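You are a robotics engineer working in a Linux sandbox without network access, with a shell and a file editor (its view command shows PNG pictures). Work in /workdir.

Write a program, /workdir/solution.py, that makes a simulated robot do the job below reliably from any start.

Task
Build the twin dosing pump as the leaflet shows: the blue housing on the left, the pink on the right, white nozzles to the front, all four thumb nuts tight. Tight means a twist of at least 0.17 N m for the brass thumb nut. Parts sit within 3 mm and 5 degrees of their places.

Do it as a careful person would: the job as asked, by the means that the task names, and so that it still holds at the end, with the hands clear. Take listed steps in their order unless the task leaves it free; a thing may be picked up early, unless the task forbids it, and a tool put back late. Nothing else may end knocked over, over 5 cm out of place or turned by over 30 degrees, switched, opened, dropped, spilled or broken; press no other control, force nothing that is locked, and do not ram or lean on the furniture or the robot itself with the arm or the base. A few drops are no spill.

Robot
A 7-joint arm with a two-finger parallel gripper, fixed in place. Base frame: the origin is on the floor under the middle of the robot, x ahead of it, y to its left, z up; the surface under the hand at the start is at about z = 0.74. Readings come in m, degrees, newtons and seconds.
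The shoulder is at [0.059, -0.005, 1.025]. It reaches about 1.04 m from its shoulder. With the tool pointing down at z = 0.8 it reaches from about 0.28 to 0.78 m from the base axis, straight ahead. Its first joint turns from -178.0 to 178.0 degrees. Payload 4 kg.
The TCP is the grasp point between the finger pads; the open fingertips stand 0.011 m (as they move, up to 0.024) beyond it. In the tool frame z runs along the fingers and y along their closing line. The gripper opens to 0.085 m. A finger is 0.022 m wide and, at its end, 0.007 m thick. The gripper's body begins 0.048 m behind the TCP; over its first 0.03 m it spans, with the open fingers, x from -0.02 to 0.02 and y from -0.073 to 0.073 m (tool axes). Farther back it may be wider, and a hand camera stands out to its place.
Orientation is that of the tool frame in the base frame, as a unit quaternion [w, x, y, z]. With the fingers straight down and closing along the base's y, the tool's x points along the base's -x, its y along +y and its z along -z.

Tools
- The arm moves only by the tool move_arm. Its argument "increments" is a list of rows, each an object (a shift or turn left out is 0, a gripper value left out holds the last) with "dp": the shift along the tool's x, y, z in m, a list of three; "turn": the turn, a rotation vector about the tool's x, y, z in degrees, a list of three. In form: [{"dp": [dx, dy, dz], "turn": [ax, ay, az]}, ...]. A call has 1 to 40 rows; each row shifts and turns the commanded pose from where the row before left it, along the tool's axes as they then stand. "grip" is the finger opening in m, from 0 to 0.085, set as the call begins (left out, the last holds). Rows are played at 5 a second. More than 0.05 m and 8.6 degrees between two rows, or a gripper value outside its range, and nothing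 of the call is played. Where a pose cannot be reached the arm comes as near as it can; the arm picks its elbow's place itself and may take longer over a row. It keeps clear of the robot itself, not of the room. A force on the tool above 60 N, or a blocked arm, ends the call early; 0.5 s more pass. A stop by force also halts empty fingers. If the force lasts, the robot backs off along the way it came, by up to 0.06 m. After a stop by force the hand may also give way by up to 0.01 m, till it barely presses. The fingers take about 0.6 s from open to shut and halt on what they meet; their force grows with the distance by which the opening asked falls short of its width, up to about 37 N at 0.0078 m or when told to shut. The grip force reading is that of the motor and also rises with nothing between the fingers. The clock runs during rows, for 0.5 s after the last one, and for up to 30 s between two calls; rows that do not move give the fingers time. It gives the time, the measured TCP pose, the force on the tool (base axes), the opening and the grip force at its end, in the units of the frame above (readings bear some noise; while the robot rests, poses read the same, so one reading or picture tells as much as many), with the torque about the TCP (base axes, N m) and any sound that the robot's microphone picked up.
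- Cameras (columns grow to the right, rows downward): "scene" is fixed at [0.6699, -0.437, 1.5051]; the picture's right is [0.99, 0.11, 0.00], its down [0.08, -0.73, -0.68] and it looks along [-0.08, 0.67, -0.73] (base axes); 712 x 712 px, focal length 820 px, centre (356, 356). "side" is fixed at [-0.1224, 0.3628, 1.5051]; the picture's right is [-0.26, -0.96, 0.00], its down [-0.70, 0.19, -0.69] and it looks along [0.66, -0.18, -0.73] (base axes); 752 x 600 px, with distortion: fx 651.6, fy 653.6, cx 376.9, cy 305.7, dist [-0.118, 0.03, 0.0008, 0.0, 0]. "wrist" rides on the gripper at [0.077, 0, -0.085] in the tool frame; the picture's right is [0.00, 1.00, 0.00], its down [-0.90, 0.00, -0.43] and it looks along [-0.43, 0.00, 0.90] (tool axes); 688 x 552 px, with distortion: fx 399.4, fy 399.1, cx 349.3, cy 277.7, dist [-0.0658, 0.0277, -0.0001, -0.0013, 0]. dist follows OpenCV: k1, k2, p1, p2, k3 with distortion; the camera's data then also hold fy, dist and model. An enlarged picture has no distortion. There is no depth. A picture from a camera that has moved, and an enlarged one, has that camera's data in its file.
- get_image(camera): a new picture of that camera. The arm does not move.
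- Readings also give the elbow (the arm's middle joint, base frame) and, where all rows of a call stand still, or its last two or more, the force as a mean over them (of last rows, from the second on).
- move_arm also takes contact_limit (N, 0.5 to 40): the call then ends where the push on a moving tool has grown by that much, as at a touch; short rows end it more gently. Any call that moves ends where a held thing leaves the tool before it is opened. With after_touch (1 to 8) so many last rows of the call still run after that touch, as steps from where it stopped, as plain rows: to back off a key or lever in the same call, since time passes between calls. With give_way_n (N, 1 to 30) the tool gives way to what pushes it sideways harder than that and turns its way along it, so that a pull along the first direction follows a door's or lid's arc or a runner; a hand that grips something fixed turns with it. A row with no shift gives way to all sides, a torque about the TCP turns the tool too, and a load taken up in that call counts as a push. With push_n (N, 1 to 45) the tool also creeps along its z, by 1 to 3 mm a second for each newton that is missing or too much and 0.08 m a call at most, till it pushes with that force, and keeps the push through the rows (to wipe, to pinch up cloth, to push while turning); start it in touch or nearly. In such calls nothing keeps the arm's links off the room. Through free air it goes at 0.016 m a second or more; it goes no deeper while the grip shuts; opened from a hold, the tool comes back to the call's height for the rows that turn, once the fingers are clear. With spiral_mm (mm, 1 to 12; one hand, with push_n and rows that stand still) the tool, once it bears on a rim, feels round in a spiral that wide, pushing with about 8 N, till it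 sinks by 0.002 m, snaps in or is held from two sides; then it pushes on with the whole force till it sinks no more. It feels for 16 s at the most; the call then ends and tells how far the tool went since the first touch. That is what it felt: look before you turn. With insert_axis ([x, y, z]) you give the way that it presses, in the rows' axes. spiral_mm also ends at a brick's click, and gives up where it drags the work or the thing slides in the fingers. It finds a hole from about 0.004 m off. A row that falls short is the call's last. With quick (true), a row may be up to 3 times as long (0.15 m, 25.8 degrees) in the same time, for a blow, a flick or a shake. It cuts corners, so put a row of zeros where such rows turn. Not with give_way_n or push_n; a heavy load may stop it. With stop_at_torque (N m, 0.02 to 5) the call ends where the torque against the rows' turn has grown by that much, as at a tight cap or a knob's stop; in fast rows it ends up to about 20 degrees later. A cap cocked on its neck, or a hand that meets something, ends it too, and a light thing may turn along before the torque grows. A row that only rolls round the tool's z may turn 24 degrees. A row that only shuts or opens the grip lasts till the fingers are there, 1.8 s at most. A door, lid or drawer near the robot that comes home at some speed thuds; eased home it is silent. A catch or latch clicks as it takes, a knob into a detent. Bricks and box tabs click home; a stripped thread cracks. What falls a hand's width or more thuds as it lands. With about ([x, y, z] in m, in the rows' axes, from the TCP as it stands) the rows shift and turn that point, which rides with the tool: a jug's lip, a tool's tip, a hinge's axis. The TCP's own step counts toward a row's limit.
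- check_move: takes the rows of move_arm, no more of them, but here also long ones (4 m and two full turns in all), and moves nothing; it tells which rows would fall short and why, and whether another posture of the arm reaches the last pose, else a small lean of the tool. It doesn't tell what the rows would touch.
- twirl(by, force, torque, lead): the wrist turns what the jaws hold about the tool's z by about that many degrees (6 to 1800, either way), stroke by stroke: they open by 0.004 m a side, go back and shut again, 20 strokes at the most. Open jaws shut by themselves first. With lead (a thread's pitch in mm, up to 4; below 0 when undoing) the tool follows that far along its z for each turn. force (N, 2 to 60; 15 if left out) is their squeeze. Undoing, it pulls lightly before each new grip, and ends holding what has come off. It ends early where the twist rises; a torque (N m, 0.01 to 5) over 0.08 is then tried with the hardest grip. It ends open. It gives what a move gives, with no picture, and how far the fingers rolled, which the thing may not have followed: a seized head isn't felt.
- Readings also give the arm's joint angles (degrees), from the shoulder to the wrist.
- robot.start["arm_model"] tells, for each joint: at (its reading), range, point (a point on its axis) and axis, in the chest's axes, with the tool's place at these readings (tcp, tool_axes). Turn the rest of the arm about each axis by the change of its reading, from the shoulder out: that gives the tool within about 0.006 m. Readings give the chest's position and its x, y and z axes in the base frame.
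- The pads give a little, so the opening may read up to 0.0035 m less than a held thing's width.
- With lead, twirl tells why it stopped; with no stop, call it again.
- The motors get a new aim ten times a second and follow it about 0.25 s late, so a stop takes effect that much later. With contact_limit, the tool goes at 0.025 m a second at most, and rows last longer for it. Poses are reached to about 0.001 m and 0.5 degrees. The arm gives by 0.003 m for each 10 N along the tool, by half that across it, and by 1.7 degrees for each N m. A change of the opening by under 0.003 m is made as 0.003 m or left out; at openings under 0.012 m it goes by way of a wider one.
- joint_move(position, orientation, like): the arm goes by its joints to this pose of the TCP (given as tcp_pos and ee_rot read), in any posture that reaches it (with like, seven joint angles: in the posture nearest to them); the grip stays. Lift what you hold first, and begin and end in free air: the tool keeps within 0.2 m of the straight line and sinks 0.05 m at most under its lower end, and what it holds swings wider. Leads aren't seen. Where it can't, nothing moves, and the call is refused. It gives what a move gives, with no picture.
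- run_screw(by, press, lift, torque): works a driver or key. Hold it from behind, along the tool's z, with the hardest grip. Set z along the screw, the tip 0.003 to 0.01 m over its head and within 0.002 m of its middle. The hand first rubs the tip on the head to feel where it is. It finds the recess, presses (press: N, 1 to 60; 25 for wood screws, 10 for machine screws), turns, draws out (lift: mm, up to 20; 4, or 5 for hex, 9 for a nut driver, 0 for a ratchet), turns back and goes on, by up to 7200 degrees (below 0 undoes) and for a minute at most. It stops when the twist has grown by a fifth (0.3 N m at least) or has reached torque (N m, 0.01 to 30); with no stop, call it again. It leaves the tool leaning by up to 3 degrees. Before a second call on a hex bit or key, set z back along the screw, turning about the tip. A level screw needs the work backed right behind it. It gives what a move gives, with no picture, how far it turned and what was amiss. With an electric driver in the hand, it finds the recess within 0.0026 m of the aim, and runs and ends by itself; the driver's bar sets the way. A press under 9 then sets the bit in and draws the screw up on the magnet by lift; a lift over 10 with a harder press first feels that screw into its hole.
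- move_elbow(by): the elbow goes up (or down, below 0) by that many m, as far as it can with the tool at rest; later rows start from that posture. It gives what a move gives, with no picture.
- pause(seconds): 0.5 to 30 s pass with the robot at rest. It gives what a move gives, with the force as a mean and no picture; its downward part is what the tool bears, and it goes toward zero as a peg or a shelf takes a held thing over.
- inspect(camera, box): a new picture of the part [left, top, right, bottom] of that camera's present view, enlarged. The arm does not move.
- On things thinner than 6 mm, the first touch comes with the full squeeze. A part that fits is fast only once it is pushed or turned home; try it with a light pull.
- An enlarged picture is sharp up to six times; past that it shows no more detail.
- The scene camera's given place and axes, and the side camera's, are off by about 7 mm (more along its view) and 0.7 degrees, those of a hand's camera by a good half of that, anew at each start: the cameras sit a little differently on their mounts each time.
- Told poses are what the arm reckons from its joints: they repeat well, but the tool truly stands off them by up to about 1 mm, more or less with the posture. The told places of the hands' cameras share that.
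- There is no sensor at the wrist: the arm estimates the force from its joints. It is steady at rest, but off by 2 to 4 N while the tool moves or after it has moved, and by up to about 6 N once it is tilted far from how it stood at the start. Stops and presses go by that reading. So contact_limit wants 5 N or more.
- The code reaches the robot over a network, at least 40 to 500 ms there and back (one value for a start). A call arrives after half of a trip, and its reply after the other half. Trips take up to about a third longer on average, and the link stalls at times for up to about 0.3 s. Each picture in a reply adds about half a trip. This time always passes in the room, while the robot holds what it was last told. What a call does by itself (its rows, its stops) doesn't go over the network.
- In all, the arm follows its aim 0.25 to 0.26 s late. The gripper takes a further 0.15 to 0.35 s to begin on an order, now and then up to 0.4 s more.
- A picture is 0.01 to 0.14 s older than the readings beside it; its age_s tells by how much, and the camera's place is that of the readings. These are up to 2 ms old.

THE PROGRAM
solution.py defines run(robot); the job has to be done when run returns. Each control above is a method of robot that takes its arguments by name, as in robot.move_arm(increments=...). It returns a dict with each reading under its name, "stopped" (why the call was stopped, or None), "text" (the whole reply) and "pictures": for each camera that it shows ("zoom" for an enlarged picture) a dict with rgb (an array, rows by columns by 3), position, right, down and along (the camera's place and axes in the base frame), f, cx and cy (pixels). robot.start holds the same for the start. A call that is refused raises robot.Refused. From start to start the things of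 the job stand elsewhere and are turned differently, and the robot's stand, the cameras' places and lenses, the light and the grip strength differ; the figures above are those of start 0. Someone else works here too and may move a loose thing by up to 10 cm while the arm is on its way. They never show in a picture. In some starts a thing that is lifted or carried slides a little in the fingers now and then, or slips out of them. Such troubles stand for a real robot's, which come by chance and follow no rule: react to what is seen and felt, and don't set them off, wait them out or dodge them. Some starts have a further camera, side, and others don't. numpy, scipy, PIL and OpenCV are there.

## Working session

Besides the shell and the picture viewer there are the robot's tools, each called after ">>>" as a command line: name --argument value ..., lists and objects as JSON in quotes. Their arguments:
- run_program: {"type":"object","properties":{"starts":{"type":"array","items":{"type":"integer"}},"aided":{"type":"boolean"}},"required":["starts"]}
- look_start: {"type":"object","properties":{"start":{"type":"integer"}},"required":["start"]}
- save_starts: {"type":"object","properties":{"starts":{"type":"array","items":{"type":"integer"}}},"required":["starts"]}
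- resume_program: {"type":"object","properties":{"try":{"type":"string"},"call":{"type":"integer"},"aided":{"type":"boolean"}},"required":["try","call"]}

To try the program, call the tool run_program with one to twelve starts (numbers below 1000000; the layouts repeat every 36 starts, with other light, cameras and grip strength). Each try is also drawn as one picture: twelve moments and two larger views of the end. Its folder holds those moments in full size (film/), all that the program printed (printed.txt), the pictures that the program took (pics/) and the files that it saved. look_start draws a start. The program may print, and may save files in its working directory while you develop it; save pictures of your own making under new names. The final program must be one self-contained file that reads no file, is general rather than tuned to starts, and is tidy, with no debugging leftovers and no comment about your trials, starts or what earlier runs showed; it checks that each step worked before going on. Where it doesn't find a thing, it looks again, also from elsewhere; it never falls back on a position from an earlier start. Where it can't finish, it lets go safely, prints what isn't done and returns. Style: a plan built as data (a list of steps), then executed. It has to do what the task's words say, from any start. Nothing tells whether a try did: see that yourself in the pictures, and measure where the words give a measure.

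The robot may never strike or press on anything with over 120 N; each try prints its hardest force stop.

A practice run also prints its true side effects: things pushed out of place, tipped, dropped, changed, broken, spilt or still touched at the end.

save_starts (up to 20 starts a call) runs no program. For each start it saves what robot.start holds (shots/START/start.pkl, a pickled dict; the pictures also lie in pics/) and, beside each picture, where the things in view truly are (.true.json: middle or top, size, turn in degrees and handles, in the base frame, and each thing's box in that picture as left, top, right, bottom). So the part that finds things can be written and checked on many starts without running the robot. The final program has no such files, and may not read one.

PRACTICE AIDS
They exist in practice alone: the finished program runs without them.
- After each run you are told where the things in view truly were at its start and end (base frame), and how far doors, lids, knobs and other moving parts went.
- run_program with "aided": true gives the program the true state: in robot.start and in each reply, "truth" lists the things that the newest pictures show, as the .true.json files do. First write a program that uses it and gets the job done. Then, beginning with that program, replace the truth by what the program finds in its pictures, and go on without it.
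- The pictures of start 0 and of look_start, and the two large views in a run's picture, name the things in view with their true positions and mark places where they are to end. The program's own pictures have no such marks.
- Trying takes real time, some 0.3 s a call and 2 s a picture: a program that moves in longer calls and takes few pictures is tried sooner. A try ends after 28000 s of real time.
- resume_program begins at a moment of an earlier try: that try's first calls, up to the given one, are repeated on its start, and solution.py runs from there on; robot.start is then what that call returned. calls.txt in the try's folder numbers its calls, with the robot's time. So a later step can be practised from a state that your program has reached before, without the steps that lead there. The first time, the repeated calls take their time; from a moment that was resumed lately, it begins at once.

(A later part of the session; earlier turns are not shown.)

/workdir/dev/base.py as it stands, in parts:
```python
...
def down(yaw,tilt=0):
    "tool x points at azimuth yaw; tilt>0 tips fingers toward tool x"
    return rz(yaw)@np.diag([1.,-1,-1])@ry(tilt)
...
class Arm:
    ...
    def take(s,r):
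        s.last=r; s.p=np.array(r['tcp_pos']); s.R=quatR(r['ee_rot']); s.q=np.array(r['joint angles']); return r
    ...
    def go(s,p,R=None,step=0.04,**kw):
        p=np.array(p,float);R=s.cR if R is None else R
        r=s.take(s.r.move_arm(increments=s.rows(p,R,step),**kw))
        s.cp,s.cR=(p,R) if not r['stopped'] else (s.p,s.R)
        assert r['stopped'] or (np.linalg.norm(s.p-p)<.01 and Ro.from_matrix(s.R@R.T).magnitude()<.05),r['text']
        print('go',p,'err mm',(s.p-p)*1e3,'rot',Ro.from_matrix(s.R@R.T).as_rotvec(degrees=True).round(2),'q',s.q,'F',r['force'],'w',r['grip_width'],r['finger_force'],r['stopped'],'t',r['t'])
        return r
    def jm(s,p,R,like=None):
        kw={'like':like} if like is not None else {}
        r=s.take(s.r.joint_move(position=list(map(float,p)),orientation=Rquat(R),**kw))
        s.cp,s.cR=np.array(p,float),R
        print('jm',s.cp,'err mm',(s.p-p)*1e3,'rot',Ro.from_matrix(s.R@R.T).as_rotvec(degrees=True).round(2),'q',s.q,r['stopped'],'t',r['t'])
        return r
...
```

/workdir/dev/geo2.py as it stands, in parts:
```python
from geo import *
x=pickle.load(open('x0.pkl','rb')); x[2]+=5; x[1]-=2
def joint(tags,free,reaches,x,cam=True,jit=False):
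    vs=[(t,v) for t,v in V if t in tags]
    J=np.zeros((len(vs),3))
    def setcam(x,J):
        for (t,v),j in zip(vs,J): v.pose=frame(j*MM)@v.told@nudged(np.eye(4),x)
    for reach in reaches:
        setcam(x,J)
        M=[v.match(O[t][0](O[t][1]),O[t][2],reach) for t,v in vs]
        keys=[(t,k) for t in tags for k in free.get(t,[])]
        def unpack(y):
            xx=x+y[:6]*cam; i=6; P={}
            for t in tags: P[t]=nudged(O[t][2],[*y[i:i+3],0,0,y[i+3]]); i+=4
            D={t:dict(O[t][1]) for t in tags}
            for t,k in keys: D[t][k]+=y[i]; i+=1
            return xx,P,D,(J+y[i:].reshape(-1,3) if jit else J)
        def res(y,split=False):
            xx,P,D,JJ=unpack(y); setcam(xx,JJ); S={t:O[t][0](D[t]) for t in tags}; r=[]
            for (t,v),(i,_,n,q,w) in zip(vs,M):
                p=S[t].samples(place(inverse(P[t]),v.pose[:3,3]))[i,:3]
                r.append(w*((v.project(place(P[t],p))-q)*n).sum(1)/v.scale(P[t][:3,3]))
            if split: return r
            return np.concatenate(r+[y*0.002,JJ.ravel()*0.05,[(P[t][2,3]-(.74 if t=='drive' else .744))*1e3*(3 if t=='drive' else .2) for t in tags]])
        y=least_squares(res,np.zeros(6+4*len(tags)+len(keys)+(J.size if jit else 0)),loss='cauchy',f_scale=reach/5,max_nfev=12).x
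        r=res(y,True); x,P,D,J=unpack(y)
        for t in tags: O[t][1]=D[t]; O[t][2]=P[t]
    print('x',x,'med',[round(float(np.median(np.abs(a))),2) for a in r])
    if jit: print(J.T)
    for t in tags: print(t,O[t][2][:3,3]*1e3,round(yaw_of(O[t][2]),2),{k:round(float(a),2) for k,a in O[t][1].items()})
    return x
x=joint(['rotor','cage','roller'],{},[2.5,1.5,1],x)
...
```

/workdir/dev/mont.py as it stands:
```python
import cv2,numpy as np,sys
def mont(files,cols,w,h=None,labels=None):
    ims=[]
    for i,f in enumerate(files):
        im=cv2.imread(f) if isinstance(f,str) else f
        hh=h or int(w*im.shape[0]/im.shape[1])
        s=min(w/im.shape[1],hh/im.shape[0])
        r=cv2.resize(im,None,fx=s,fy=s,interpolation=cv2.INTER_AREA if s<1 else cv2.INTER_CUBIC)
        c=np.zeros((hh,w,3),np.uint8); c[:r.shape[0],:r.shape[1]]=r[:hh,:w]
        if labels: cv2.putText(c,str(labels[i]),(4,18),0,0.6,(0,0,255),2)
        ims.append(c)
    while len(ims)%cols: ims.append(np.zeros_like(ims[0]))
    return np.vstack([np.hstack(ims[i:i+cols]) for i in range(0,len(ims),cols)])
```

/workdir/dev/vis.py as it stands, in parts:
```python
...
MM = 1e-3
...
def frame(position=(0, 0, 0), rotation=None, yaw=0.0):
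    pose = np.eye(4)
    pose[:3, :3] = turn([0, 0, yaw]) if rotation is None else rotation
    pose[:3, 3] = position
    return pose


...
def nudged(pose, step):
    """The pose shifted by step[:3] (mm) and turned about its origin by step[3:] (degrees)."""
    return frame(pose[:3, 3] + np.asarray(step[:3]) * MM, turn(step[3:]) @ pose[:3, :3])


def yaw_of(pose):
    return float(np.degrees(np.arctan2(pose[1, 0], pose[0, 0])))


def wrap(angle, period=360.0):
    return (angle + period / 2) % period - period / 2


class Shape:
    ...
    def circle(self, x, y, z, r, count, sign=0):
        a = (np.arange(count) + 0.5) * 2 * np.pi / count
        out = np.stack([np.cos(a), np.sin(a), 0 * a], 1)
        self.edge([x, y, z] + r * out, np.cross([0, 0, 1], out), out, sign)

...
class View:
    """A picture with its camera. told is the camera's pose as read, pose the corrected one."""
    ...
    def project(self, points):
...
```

View /workdir/dev/m1.png

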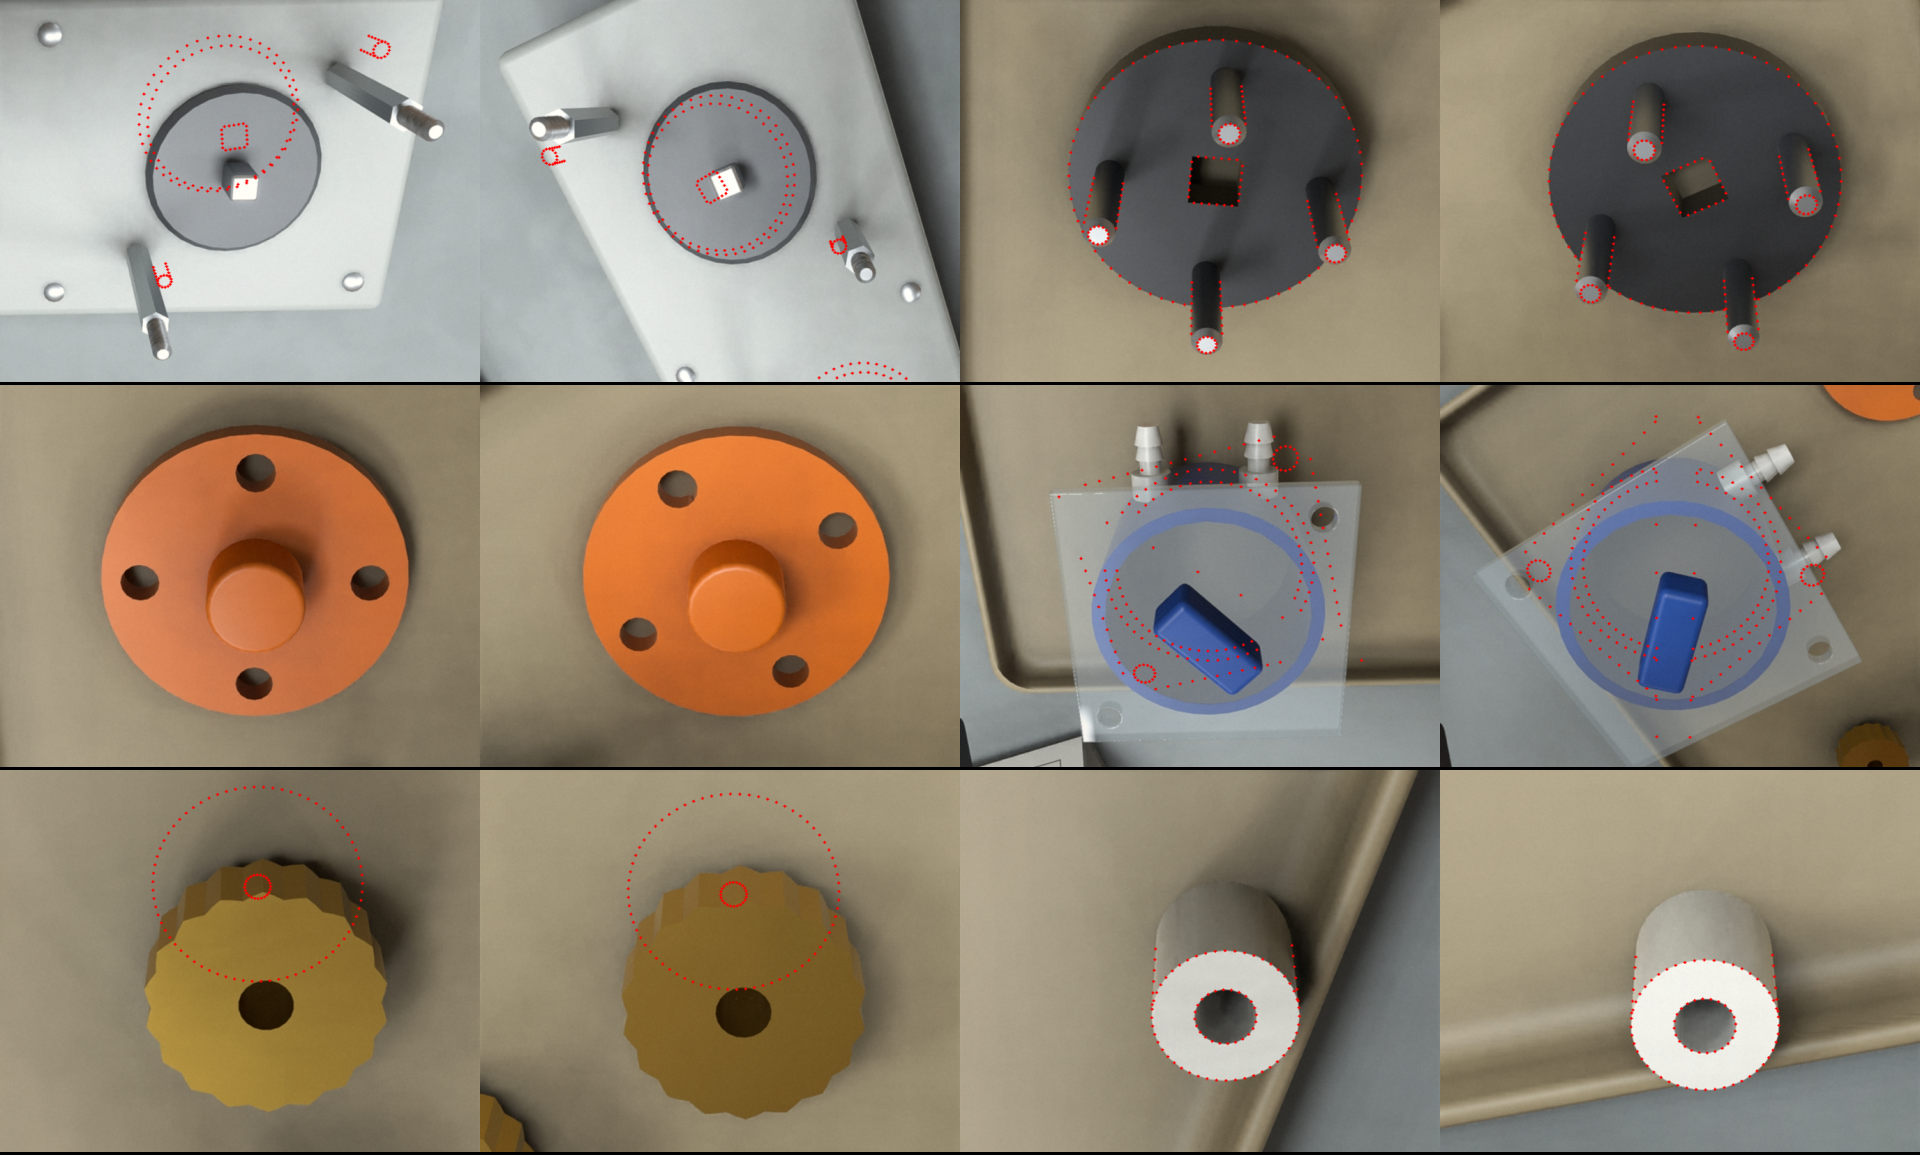

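```bash
cd /workdir/dev; python3 - <<'E'
s=open('geo2.py').read()
s=s.replace("x=pickle.load(open('x0.pkl','rb')); x[2]+=5; x[1]-=2","""x=pickle.load(open('x0.pkl','rb')); x[2]+=5; x[1]-=2
V+=[('drive',View(l['pic'])) for l in pickle.load(open('../runs/006_start1/log.pkl','rb'))[15:36] if l['box'] is not None]""")
s=s.replace("return np.concatenate(r+[y*0.002,JJ.ravel()*0.05,[(P[t][2,3]-(.74 if t=='drive' else .744))*1e3*(3 if t=='drive' else .2) for t in tags]])",
"r=np.concatenate(r); c=reach/5; r=np.sign(r)*c*np.sqrt(np.log1p((r/c)**2))\n            return np.concatenate([r,y*0.02,JJ.ravel()*0.05,[(P[t][2,3]-(.74 if t=='drive' else .744))*1e3*2 for t in tags],[wrap(yaw_of(P[t])+90)*.5 for t in tags if t in('rotor','cage')]])")
s=s.replace(",loss='cauchy',f_scale=reach/5,max_nfev=12",",max_nfev=12")
open('geo2.py','w').write(s)
E
time python3 geo2.py 2>&1 | cut -c1-250
```

```text
x [-1.911 -1.055  9.268  0.404  0.04  -0.197] med [0.09, 0.06, 0.18, 0.09, 0.04, 0.12, 0.06, 0.03, 0.11, 0.14, 0.1, 0.2, 0.14, 0.07, 0.02, 0.11, 0.14, 0.06]
rotor [464.205 280.619 743.781] -90.16 {'h': 8.0, 'r': 25.0, 'sq': 4.4, 'R': 18.0, 'tr': 1.7, 'pr': 2.5}
cage [549.1   280.591 744.486] -90.18 {'h': 4.0, 'r': 24.0, 'kr': 7.0, 'R': 18.0, 'hr': 3.0}
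roller [499.155 480.58  743.748] -14.57 {'hr': 2.9, 'r': 7.0}
x [-2.033 -1.189  9.101  0.32   0.071 -0.272] med [0.1, 0.02, 0.13, 0.09, 0.03, 0.13, 0.03, 0.03, 0.07, 0.1, 0.14, 0.22, 0.16, 0.04, 0.02, 0.13, 0.11, 0.05]
rotor [464.17  280.641 744.091] -90.09 {'h': 7.86, 'r': 25.0, 'sq': 4.33, 'R': 18.0, 'tr': 1.52, 'pr': 2.48}
cage [549.066 280.631 744.005] -90.1 {'h': 4.9, 'r': 24.0, 'kr': 7.34, 'R': 18.0, 'hr': 2.96}
roller [499.18  480.581 743.914] -14.86 {'hr': 2.92, 'r': 7.0}
x [-2.033 -1.189  9.101  0.32   0.071 -0.272] med [0.24, 0.15, 0.15, 0.17, 0.13, 0.13, 0.1, 0.12, 0.09, 0.06, 0.13, 0.1, 0.17, 0.15, 0.09, 0.07, 0.2, 0.16, 0.2, 0.12, 0.21, 0.14, 0.21, 0.17, 0.13, 0.16]
drive [472.157  79.496 739.93 ] -177.75 {'sx': 56.01, 'dz': 57.04, 'dr': 24.96, 'top': 54.36, 'dR': 27.12, 'shz': 69.38, 'sh': 3.4, 'st': 29.0, 'sty': 29.0, 'stz': 112.0, 'str': 1.7, 'stR': 2.5}
x [-2.033 -1.189  9.101  0.32   0.071 -0.272] med [0.25, 0.17, 0.06, 0.07, 0.05, 0.05, 0.05, 0.07, 0.06, 0.05, 0.08, 0.08, 0.12, 0.12, 0.07, 0.05, 0.18, 0.16, 0.13, 0.12, 0.21, 0.11, 0.21, 0.14, 0.17, 0.13]
drive [472.129  79.494 740.019] -177.78 {'sx': 55.99, 'dz': 56.97, 'dr': 24.96, 'top': 54.47, 'dR': 27.06, 'shz': 69.23, 'sh': 3.46, 'st': 28.49, 'sty': 28.48, 'stz': 112.1, 'str': 1.52, 'stR': 2.49}
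x [-2.033 -1.189  9.101  0.32   0.071 -0.272] med [0.03, 0.05, 0.05, 0.11, 0.04, 0.04, 0.08, 0.09, 0.11, 0.14, 0.06, 0.09]
housing [637.228 305.523 743.875] -90.11 {'h': 45.05, 'r': 30.96, 'ri': 27.3, 'p': 48.71, 'pl': 36.84, 'st': 28.49, 'hr': 3.28, 'hl': 13.64, 'hw': 5.9}
nut [574.101 400.659 743.918] 1.28 {'hr': 2.8, 'r': 12.15}
x [-2.338 -0.995  9.316  0.401  0.173 -0.368] med [0.25, 0.19, 0.07, 0.07, 0.08, 0.07, 0.06, 0.05, 0.06, 0.05, 0.06, 0.07, 0.11, 0.02, 0.13, 0.09, 0.03, 0.13, 0.02, 0.03, 0.08, 0.09, 0.14, 0.22, 0.18, 0.04, 0.01, 0.14, 0.11, 0.05, 0.06, 0.06, 0.07, 0
rotor [464.167 280.642 744.027] -89.96 {'h': 7.76, 'r': 25.0, 'sq': 4.33, 'R': 17.99, 'tr': 1.51, 'pr': 2.49}
cage [549.066 280.643 744.004] -89.98 {'h': 4.75, 'r': 24.0, 'kr': 7.42, 'R': 17.98, 'hr': 2.96}
roller [499.188 480.579 743.827] -14.51 {'hr': 2.92, 'r': 7.0}
drive [472.144  79.489 739.872] -177.66 {'sx': 56.0, 'dz': 56.79, 'dr': 24.98, 'top': 54.38, 'dR': 27.05, 'shz': 69.09, 'sh': 3.42, 'st': 28.47, 'sty': 28.47, 'stz': 112.1, 'str': 1.52, 'stR': 2.49}
x [-2.338 -0.995  9.316  0.401  0.173 -0.368] med [0.06, 0.03, 0.04, 0.03, 0.04, 0.05, 0.05, 0.03, 0.05, 0.02, 0.03, 0.03, 0.04, 0.03, 0.04, 0.01, 0.03, 0.03, 0.02, 0.03, 0.04, 0.04, 0.06, 0.03, 0.04, 0.01]
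[[-0.132 -0.106  0.044  0.102  0.171  0.227 -0.229 -0.126 -0.029  0.05   0.02   0.183 -0.039  0.113 -0.071  0.064 -0.156 -0.112 -0.053  0.128  0.047  0.201 -0.13   0.024 -0.242  0.052]
 [ 0.328  0.21  -0.219 -0.39  -0.061 -0.218 -0.114 -0.277  0.371  0.131  0.073 -0.08  -0.089 -0.162  0.407  0.161  0.401  0.28   0.249  0.091  0.006 -0.054 -0.152 -0.181 -0.256 -0.454]
 [-0.312 -0.157 -0.371 -0.348 -0.195 -0.47  -0.46  -0.206 -0.449 -0.054 -0.124 -0.168 -0.189  0.021 -0.613 -0.078 -0.369 -0.295 -0.129 -0.16  -0.304 -0.151 -0.61  -0.141 -0.384 -0.086]]
drive [472.153  79.451 740.004] -177.58 {'sx': 55.82, 'dz': 57.02, 'dr': 24.9, 'top': 54.78, 'dR': 26.91, 'shz': 69.51, 'sh': 3.34, 'st': 28.47, 'sty': 28.31, 'stz': 112.1, 'str': 1.52, 'stR': 2.49}
x [-2.338 -0.995  9.316  0.401  0.173 -0.368] med [0.01, 0.01, 0.01, 0.01, 0.01, 0.02]
[[ 0.126 -0.085  0.011  0.293 -0.038 -0.308]
 [ 0.241  0.002 -0.296  0.069 -0.08   0.066]
 [ 0.322  0.287  0.028  0.18   0.234  0.166]]
rotor [464.133 280.573 743.999] -89.98 {'h': 7.79, 'r': 25.0, 'sq': 4.34, 'R': 18.01, 'tr': 1.53, 'pr': 2.49}
x [-2.338 -0.995  9.316  0.401  0.173 -0.368] med [0.01, 0.01, 0.01, 0.01, 0.01, 0.01]
[[ 0.143  0.039  0.065  0.189 -0.09  -0.347]
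 [-0.051 -0.019 -0.2    0.051  0.141  0.079]
 [-0.036  0.065 -0.19  -0.205 -0.073  0.02 ]]
cage [549.128 280.582 744.   ] -89.98 {'h': 4.61, 'r': 24.0, 'kr': 7.45, 'R': 18.0, 'hr': 2.97}
x [-2.338 -0.995  9.316  0.401  0.173 -0.368] med [0.03, 0.03, 0.03, 0.02, 0.03, 0.03]
[[-0.153 -0.088  0.113  0.114 -0.012  0.026]
 [-0.07  -0.187 -0.037 -0.026  0.11   0.209]
 [-0.047  0.039 -0.243 -0.102  0.047 -0.056]]
housing [637.211 305.551 744.   ] -89.99 {'h': 44.97, 'r': 30.87, 'ri': 27.22, 'p': 48.71, 'pl': 36.73, 'st': 28.39, 'hr': 3.26, 'hl': 13.65, 'hw': 5.75}
x [-2.338 -0.995  9.316  0.401  0.173 -0.368] med [0.12, 0.12, 0.07, 0.12, 0.01, 0.02]
[[ 0.063  0.022  0.456  0.132 -0.627 -0.039]
 [-0.105 -0.172 -0.202 -0.229  0.362  0.366]
 [ 0.412  0.019 -0.603  0.201 -1.183 -0.75 ]]
nut [574.079 400.506 744.001] 1.24 {'hr': 2.79, 'r': 12.08}
x [-2.338 -0.995  9.316  0.401  0.173 -0.368] med [0.01, 0.01, 0.01, 0.01, 0.01, 0.01]
[[ 0.143 -0.02   0.04   0.175 -0.264 -0.075]
 [-0.295 -0.108 -0.015  0.009  0.125  0.283]
 [-0.054  0.174 -0.037  0.114  0.019 -0.342]]
roller [499.143 480.534 744.   ] -14.53 {'hr': 2.92, 'r': 7.0}
real	0m30.522s
user	0m46.248s
sys	0m1.506s
```

View /workdir/dev/m1.png

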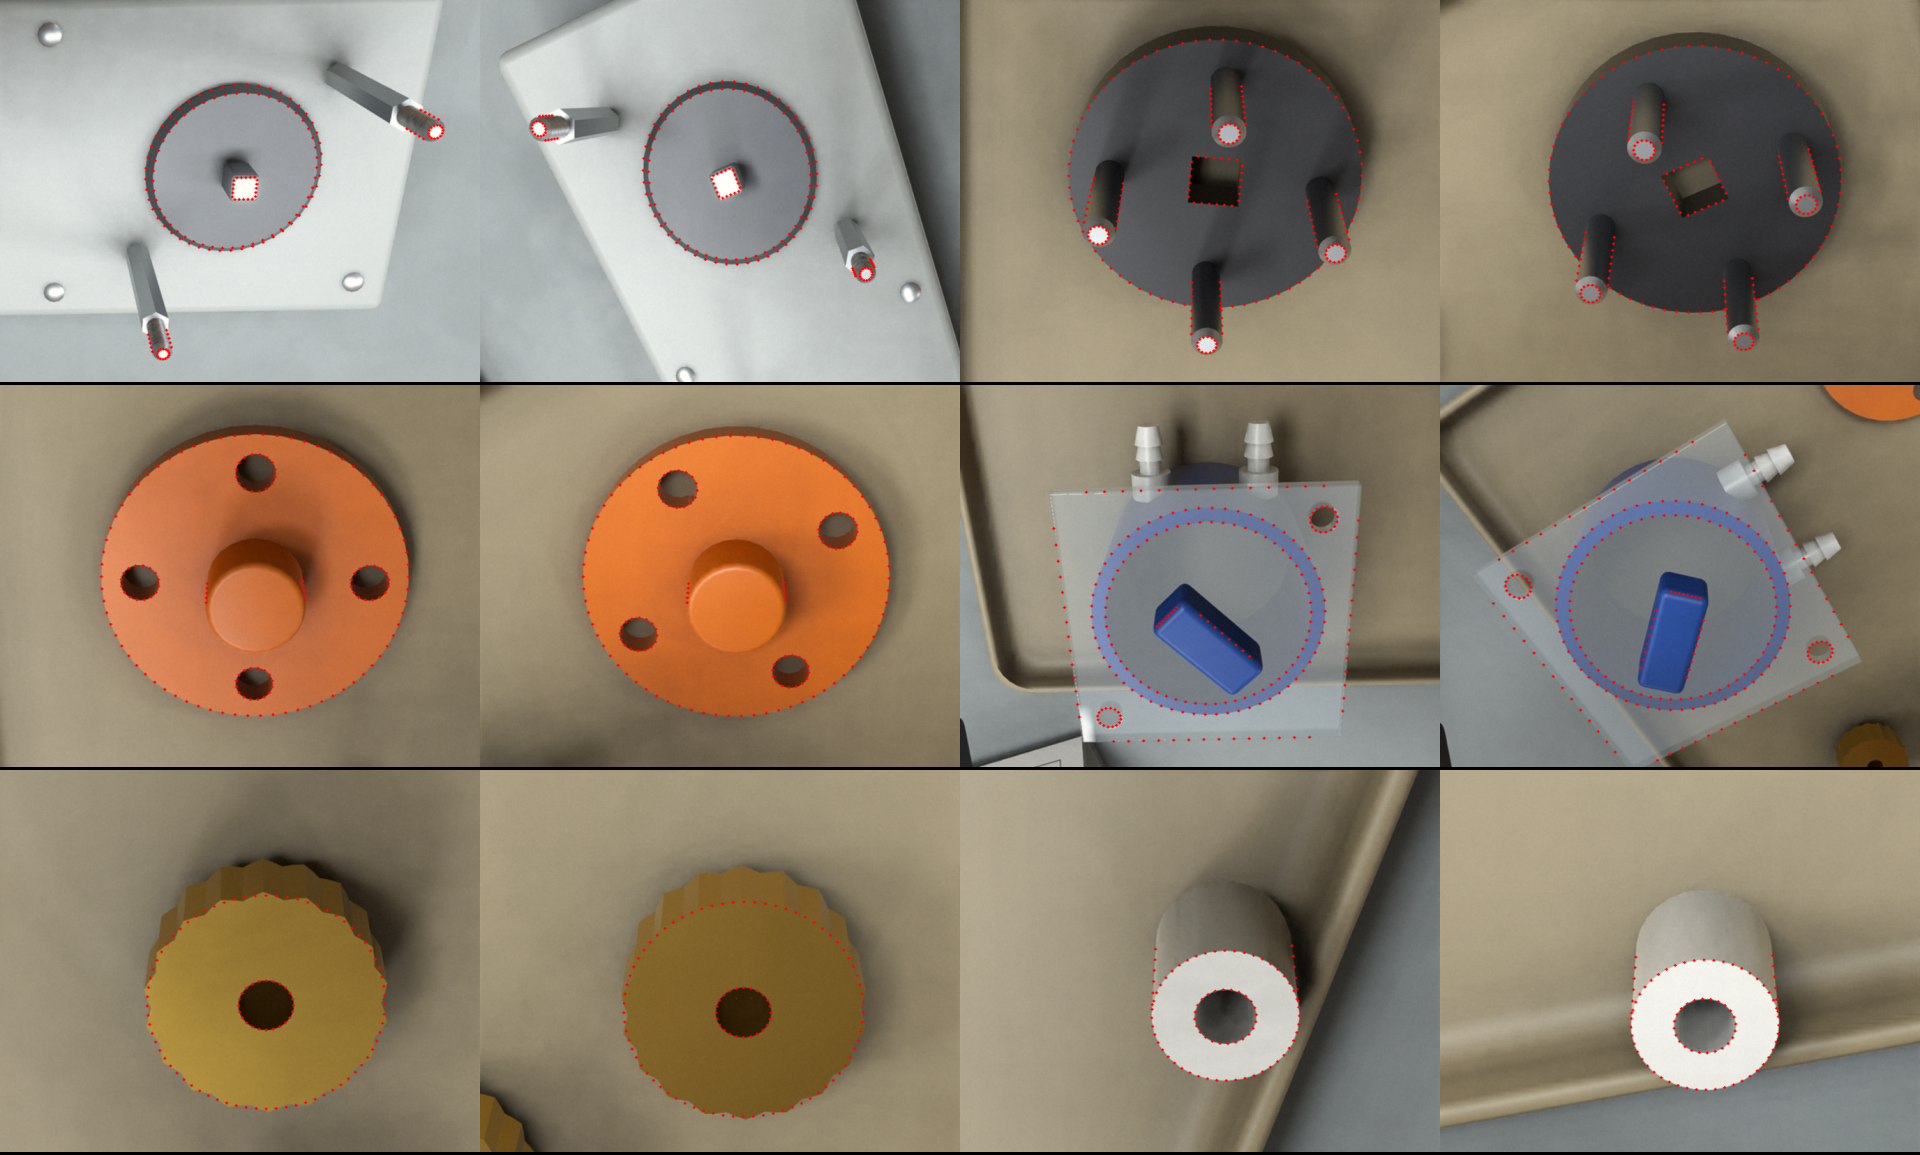

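```bash
cd /workdir
cd dev; cat > fing.py <<'E'
from geo import *
x,_=pickle.load(open('x1.pkl','rb')); D=nudged(np.eye(4),x)
L=[l for l in pickle.load(open('../runs/009_start1/log.pkl','rb')) if l['box'] is None]
Ms=[];
for l in L:
    v=View(l['pic']); Ms.append(l['R'].T@v.told[:3,:3])
Rm=Rotation.from_matrix(Ms).mean().as_matrix(); print(Rm,np.degrees(np.arcsin(-Rm[0,2])))
A=[];b=[]
for l in L:
    v=View(l['pic']); R=v.told[:3,:3]@Rm.T; A.append(np.hstack([R,np.eye(3)[:,:2]])); b.append(v.told[:3,3]-l['p'])
A=np.vstack(A);b=np.concatenate(b);s=np.linalg.lstsq(A,b,rcond=None)[0];print(s*1e3,(A@s-b).reshape(-1,3).std(0)*1e3)
M=frame([.077,0,-.085],Rm)
L2=[l for l in pickle.load(open('../runs/006_start1/log.pkl','rb')) if l['box'] is None]
ims=[]
for l,ext in zip([l for l in L if l['tag']=='touch'],(23.6,24.1,23.7,20.7,10.8)):
    v=View(l['pic']); v.pose=M@D; w=l['w']*500
    im=cv2.resize((255*(v.rgb/255.)**.6).astype(np.uint8),None,fx=3,fy=3,interpolation=cv2.INTER_CUBIC)
    for sy in(-1,1):
        for a,b in [((11,w,ext),(11,w+7,ext)),((11,w,ext),(-11,w,ext)),((11,w,ext),(11,w,ext-37.5)),((11,w+7,ext),(11,w+7,ext-37.5))]:
            for t in np.linspace(0,1,12):
                u=(v.project((np.array(a)*(1-t)+t*np.array(b))*[1,sy,1]*MM)+.5)*3-.5
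                cv2.circle(im,(int(u[0]*16),int(u[1]*16)),30,(255,0,0),-1,cv2.LINE_AA,4)
    ims.append(im[900:,:,::-1])
cv2.imwrite('m1.png',np.vstack([np.hstack([ims[0][:,700:1400],ims[2][:,700:1400],ims[1][:,700:1364]]),ims[4]]))
E
python3 fing.py
```

```text
[[-0.001 -0.903 -0.431]
 [ 1.    -0.001 -0.   ]
 [-0.    -0.431  0.903]] 25.501820544096468
[ 76.737  -0.006 -84.785  -0.919   0.364] [0.255 0.305 0.333]
```

View /workdir/dev/m1.png

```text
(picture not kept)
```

```bash
cd /workdir
cat > dev/e3.py <<'E'
def run(robot):
    a=Arm(robot)
    c=np.array([.5,.15,.9]); az=18
    a.jm([c[0],c[1],1.0],down(az),like=[az,20,0,90,0,70,0])
    rng=np.random.default_rng(0)
    def path(pts,R,n=1):
        rows=[];cur=a.cp
        for p in pts:
            rows.append({'dp':(R.T@(p-cur)).tolist()});cur=p
        r=a.take(robot.move_arm(increments=rows)); a.cp=cur; return (a.p-cur)*1e3
    for yaw in (0,70):
        R=down(az+yaw); a.go(c,R)
        for mode in ('direct','vert','diag','slow'):
            E=[];C=[];D=[]
            for i in range(8):
                t=c+np.append(rng.uniform(-1,1,2)*1e-3,0)
                z=np.array([0,0,1e-3])
                pts={'direct':[t],'vert':[t+12*z,t+12*z,t+6*z,t],'diag':[t+12*z+[.003,.003,0],t+12*z+[.003,.003,0],t+6*z,t],'slow':[t+8*z,t+8*z]+[t+k*z for k in (6,4,3,2,1,0)]}[mode]
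                e=path(pts,R); p0=a.p
                r=a.take(robot.pause(seconds=1.0)); C.append((a.p-p0)*1e3)
                e2=path([t-k*z for k in (2,4,6,8)],R)
                path([t],R)
                E.append(e); D.append(e2-e)
            E=np.array(E);C=np.array(C);D=np.array(D)
            print('RES',yaw,mode,'mean',E.mean(0).round(2),'std',E.std(0).round(2),'creep',np.abs(C).max(0).round(2),'descent mean',D.mean(0).round(2),'std',D.std(0).round(2))
E
cat dev/base.py dev/e3.py > solution.py
```

```text
(no output)
```

>>> run_program --starts '[6]' --aided true

```text
start 6: the program ran to its end; ended at 351 s after 259 calls; force stops 0; side effects: none; picture: runs/010_start6/film.png
truly, at the start (base frame, m): pump drive middle [0.501, 0.222, 0.796], turned -160.0 degrees; rotor middle [0.333, 0.376, 0.759], turned -44.0 degrees; roller middle [0.409, 0.577, 0.752], turned 120.0 degrees; roller middle [0.337, 0.46, 0.752], turned -134.0 degrees; roller middle [0.215, 0.519, 0.752], turned -99.0 degrees; roller middle [0.361, 0.617, 0.752], turned 67.0 degrees; roller cage middle [0.392, 0.437, 0.751], turned -44.0 degrees; blue pump housing middle [0.431, 0.515, 0.775], turned -44.0 degrees; rotor middle [0.626, 0.102, 0.759], turned -45.0 degrees; roller middle [0.759, -0.021, 0.752], turned 121.0 degrees; roller middle [0.782, 0.054, 0.752], turned -62.0 degrees; roller middle [0.606, 0.005, 0.748], turned -115.0 degrees; roller middle [0.827, 0.061, 0.752], turned -92.0 degrees; roller cage middle [0.686, 0.162, 0.751], turned -45.0 degrees; pink pump housing middle [0.762, 0.204, 0.775], turned -45.0 degrees; brass thumb nut middle [0.322, 0.538, 0.75], turned -44.0 degrees
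truly, at the end (base frame, m): pump drive middle [0.501, 0.222, 0.796], turned -160.0 degrees; rotor middle [0.333, 0.376, 0.759], turned -44.0 degrees; roller middle [0.409, 0.577, 0.752], turned 120.0 degrees; roller middle [0.337, 0.46, 0.752], turned -134.0 degrees; roller middle [0.215, 0.519, 0.752], turned -99.0 degrees; roller middle [0.361, 0.617, 0.752], turned 67.0 degrees; roller cage middle [0.392, 0.437, 0.751], turned -44.0 degrees; blue pump housing middle [0.431, 0.515, 0.775], turned -44.0 degrees; rotor middle [0.626, 0.102, 0.759], turned -45.0 degrees; roller middle [0.759, -0.021, 0.752], turned 121.0 degrees; roller middle [0.782, 0.054, 0.752], turned -62.0 degrees; roller middle [0.606, 0.005, 0.748], turned -115.0 degrees; roller middle [0.827, 0.061, 0.752], turned -92.0 degrees; roller cage middle [0.686, 0.162, 0.751], turned -45.0 degrees; pink pump housing middle [0.762, 0.204, 0.775], turned -45.0 degrees; brass thumb nut middle [0.322, 0.538, 0.75], turned -44.0 degrees
jm [0.5  0.15 1.  ] err mm [-0.2 -0.1  0.4] rot [-0.1  -0.13  0.06] q [19.2 23.3  0.7 85.6 -0.2 71.  -0.4] None t 7.8
go [0.5  0.15 0.9 ] err mm [0.5 0.3 0.3] rot [-0.1  -0.13  0.06] q [19.  29.6  0.4 95.5 -0.1 54.8 -0.5] F [-0.8, -2.8, -0.1] w 0.0852 0.0 None t 9.0
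RES 0 direct mean [-0.02 -0.02  0.09] std [0.22 0.27 0.28] creep [0.1 0.1 0.2] descent mean [-0.12  0.01 -0.25] std [0.12 0.23 0.42]
RES 0 vert mean [-0.12  0.1   0.11] std [0.29 0.19 0.32] creep [0.1 0.2 0.3] descent mean [ 0.   -0.21 -0.2 ] std [0.48 0.16 0.55]
RES 0 diag mean [-0.23  0.01  0.05] std [0.37 0.26 0.28] creep [0.4 0.2 0.8] descent mean [-0.02  0.   -0.11] std [0.39 0.22 0.31]
RES 0 slow mean [-0.33  0.09  0.11] std [0.29 0.24 0.33] creep [0.4 0.1 0.6] descent mean [-0.1   0.   -0.48] std [0.39 0.3  0.44]
go [0.5  0.15 0.9 ] err mm [-0.3 -0.4  0.3] rot [0.   0.   0.06] q [  7.3  30.9 -17.   95.2  10.5  55.5  60. ] F [-1.0, -1.6, -2.3] w 0.0852 0.0 None t 181.0
RES 70 direct mean [-0.26 -0.23  0.02] std [0.19 0.39 0.22] creep [0.1 0.2 0.1] descent mean [ 0.   -0.05 -0.  ] std [0.22 0.46 0.37]
RES 70 vert mean [-0.08 -0.18  0.07] std [0.15 0.14 0.25] creep [0.3 0.2 0.3] descent mean [ 0.06  0.04 -0.24] std [0.19 0.2  0.17]
RES 70 diag mean [-0.36 -0.3   0.19] std [0.22 0.17 0.25] creep [0.2 0.2 0.3] descent mean [ 0.15  0.21 -0.21] std [0.21 0.13 0.35]
RES 70 slow mean [-0.28 -0.02  0.04] std [0.15 0.34 0.18] creep [0.1 0.1 0.3] descent mean [ 0.08 -0.12 -0.12] std [0.14 0.33 0.25]
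```

```bash
cd /workdir
grep -E '^go' runs/009_start1/printed.txt | head -56 | sed 's/F \[.*//; s/  */ /g' | cut -c1-150 | awk 'NR%2==0'
```

```text
go [0.473 0.079 0.93 ] err mm [ 0.5 -0.4 0.4] rot [-0.24 0.08 0.14] q [ -3.9 24. -20.3 100.7 9.9 57.2 70.8] 
go [0.473 0.079 0.93 ] err mm [-0.4 -0.5 0.1] rot [ 0. 0. -0.23] q [ 6.8 22.4 -5.3 101.4 2.4 56.3 17.6] 
go [0.473 0.079 0.93 ] err mm [-0.4 0.4 -0.3] rot [-0.19 0.17 -0.23] q [ 35.3 24.3 34.2 102.4 -15.7 58.3 -134.4] 
go [0.473 0.079 0.92 ] err mm [ 0.2 0.4 -0.1] rot [-0.3 0.2 -0.37] q [ 16.6 23.1 7.9 102.5 -3.5 54.9 -36.8] 
go [0.465 0.28 0.84 ] err mm [-0.1 0.7 0.3] rot [-0.14 0.08 -0.11] q [29. 38.3 -8.9 93.4 7.4 49.1 -6.4] 
go [0.465 0.28 0.84 ] err mm [ 0.1 -0.4 -0.4] rot [0.23 0.01 0.27] q [ 6.7 47.6 -47.8 92.8 40.1 57.9 117.5] 
go [0.465 0.28 0.84 ] err mm [0. 0.3 0.1] rot [0.19 0.17 0.06] q [ 42.6 37.9 12.9 94.1 -10.8 49.3 -70.5] 
go [0.465 0.28 0.92 ] err mm [ 0.9 -0.1 0.5] rot [ 0.18 -0.19 0.1 ] q [ 43.5 31.4 14.3 88.6 -8.6 60.8 -67.4] 
go [0.55 0.28 0.92] err mm [-0.1 0. 0.1] rot [-0.25 0.05 0.05] q [28.1 40.5 -3.1 71.1 2.4 68.6 -1.5] 
go [0.55 0.28 0.84] err mm [-0.2 0.3 -0.3] rot [ 0.09 -0.07 0.21] q [ 17.2 48.1 -23.6 76.7 20.2 59.2 65.8] 
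go [0.55 0.28 0.84] err mm [0.2 0.7 0. ] rot [0. 0. 0.27] q [27.8 45.7 -3.4 77. 2.9 57.4 -1.7] 
go [0.55 0.28 0.84] err mm [-0.2 0.4 -0.7] rot [ 0.06 -0.1 0.26] q [ 48.4 48.8 35.5 78.5 -29.6 61.9 -128.4] 
go [0.55 0.28 0.92] err mm [ 0.1 -0.1 -0.1] rot [ 0.11 -0.04 0.08] q [ 39.3 40.7 18.5 72. -12.8 69.1 -65.7] 
go [0.633 0.305 0.89 ] err mm [0.1 0.8 1.3] rot [-0.08 -0.14 0.21] q [28.6 54.5 1.5 48.1 -1.1 77.4 0.7] 
go [0.633 0.305 0.86 ] err mm [ 0.3 0.4 -0.1] rot [-0. -0.11 0.26] q [ 17.6 59. -29.1 50.3 25.5 75.7 137.9] 
go [0.633 0.305 0.86 ] err mm [0. 1.1 0.7] rot [-0.1 0.05 0.13] q [ 34.8 56.4 18.3 51.1 -15.7 74.6 -71.9] 
go [0.633 0.305 0.92 ] err mm [-0.1 0.5 1.5] rot [ 0.01 -0.26 0.31] q [ 33.9 53.5 17.2 45.6 -13.8 82.2 -68.2] 
go [0.575 0.4 0.92 ] err mm [-1. 1.4 0.5] rot [-0.18 -0.18 0.23] q [38.1 54. 0.5 43.7 -0.2 82.2 0.3] 
go [0.575 0.4 0.83 ] err mm [-0.7 0.3 0.3] rot [0.06 0.1 0.57] q [ 32. 59.1 -15.4 51.7 13.8 70.8 73.7] 
go [0.575 0.4 0.83 ] err mm [-0.2 0.6 1.2] rot [ 0.15 -0.07 0.23] q [38. 57.8 0.7 52.3 -0.8 69.8 0.8] 
go [0.575 0.4 0.83 ] err mm [-1. 0.1 0.4] rot [ 0.06 -0.1 0.56] q [ 49.9 59.8 32.3 53.5 -28.9 73.2 -135. ] 
go [0.575 0.4 0.92 ] err mm [-0.1 0.1 0.5] rot [0.15 0.07 0.33] q [ 43.7 54.2 18. 44.4 -14.7 83. -67.9] 
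go [0.5 0.48 0.82] err mm [-1.2 -0.2 1.4] rot [0. 0. 0.41] q [48.4 58.2 2.5 53.4 -2.3 68.5 1.6] 
go [0.5 0.48 0.82] err mm [-0.7 -0.1 0.7] rot [-0.1 -0.13 0.46] q [ 36.8 61.7 -29.5 52.4 27.3 71.5 136.9] 
go [0.5 0.48 0.82] err mm [-0.9 0. 0.2] rot [ 0.19 -0.17 0.46] q [ 54.7 58.7 18.7 54.2 -17.1 69.2 -70.6] 
go [0.5 0.48 0.92] err mm [-0.7 -0.5 0.3] rot [0.14 0.08 0.69] q [ 53.9 54. 19.5 45. -15.9 82.9 -67. ] 
go [ 0.37 -0.08 0.92] err mm [ 4.6 -2. 0.9] rot [ 0.11 -0.34 0.8 ] q [ 3.9 12. 22.5 119.8 -6.3 49.1 23. ] 
go [ 0.37 -0.08 0.79] err mm [ 4.9 -1.7 1. ] rot [-0.11 0. 0.69] q [ -2.9 29.7 15.8 128.9 -19.6 23.5 35.4] 
```

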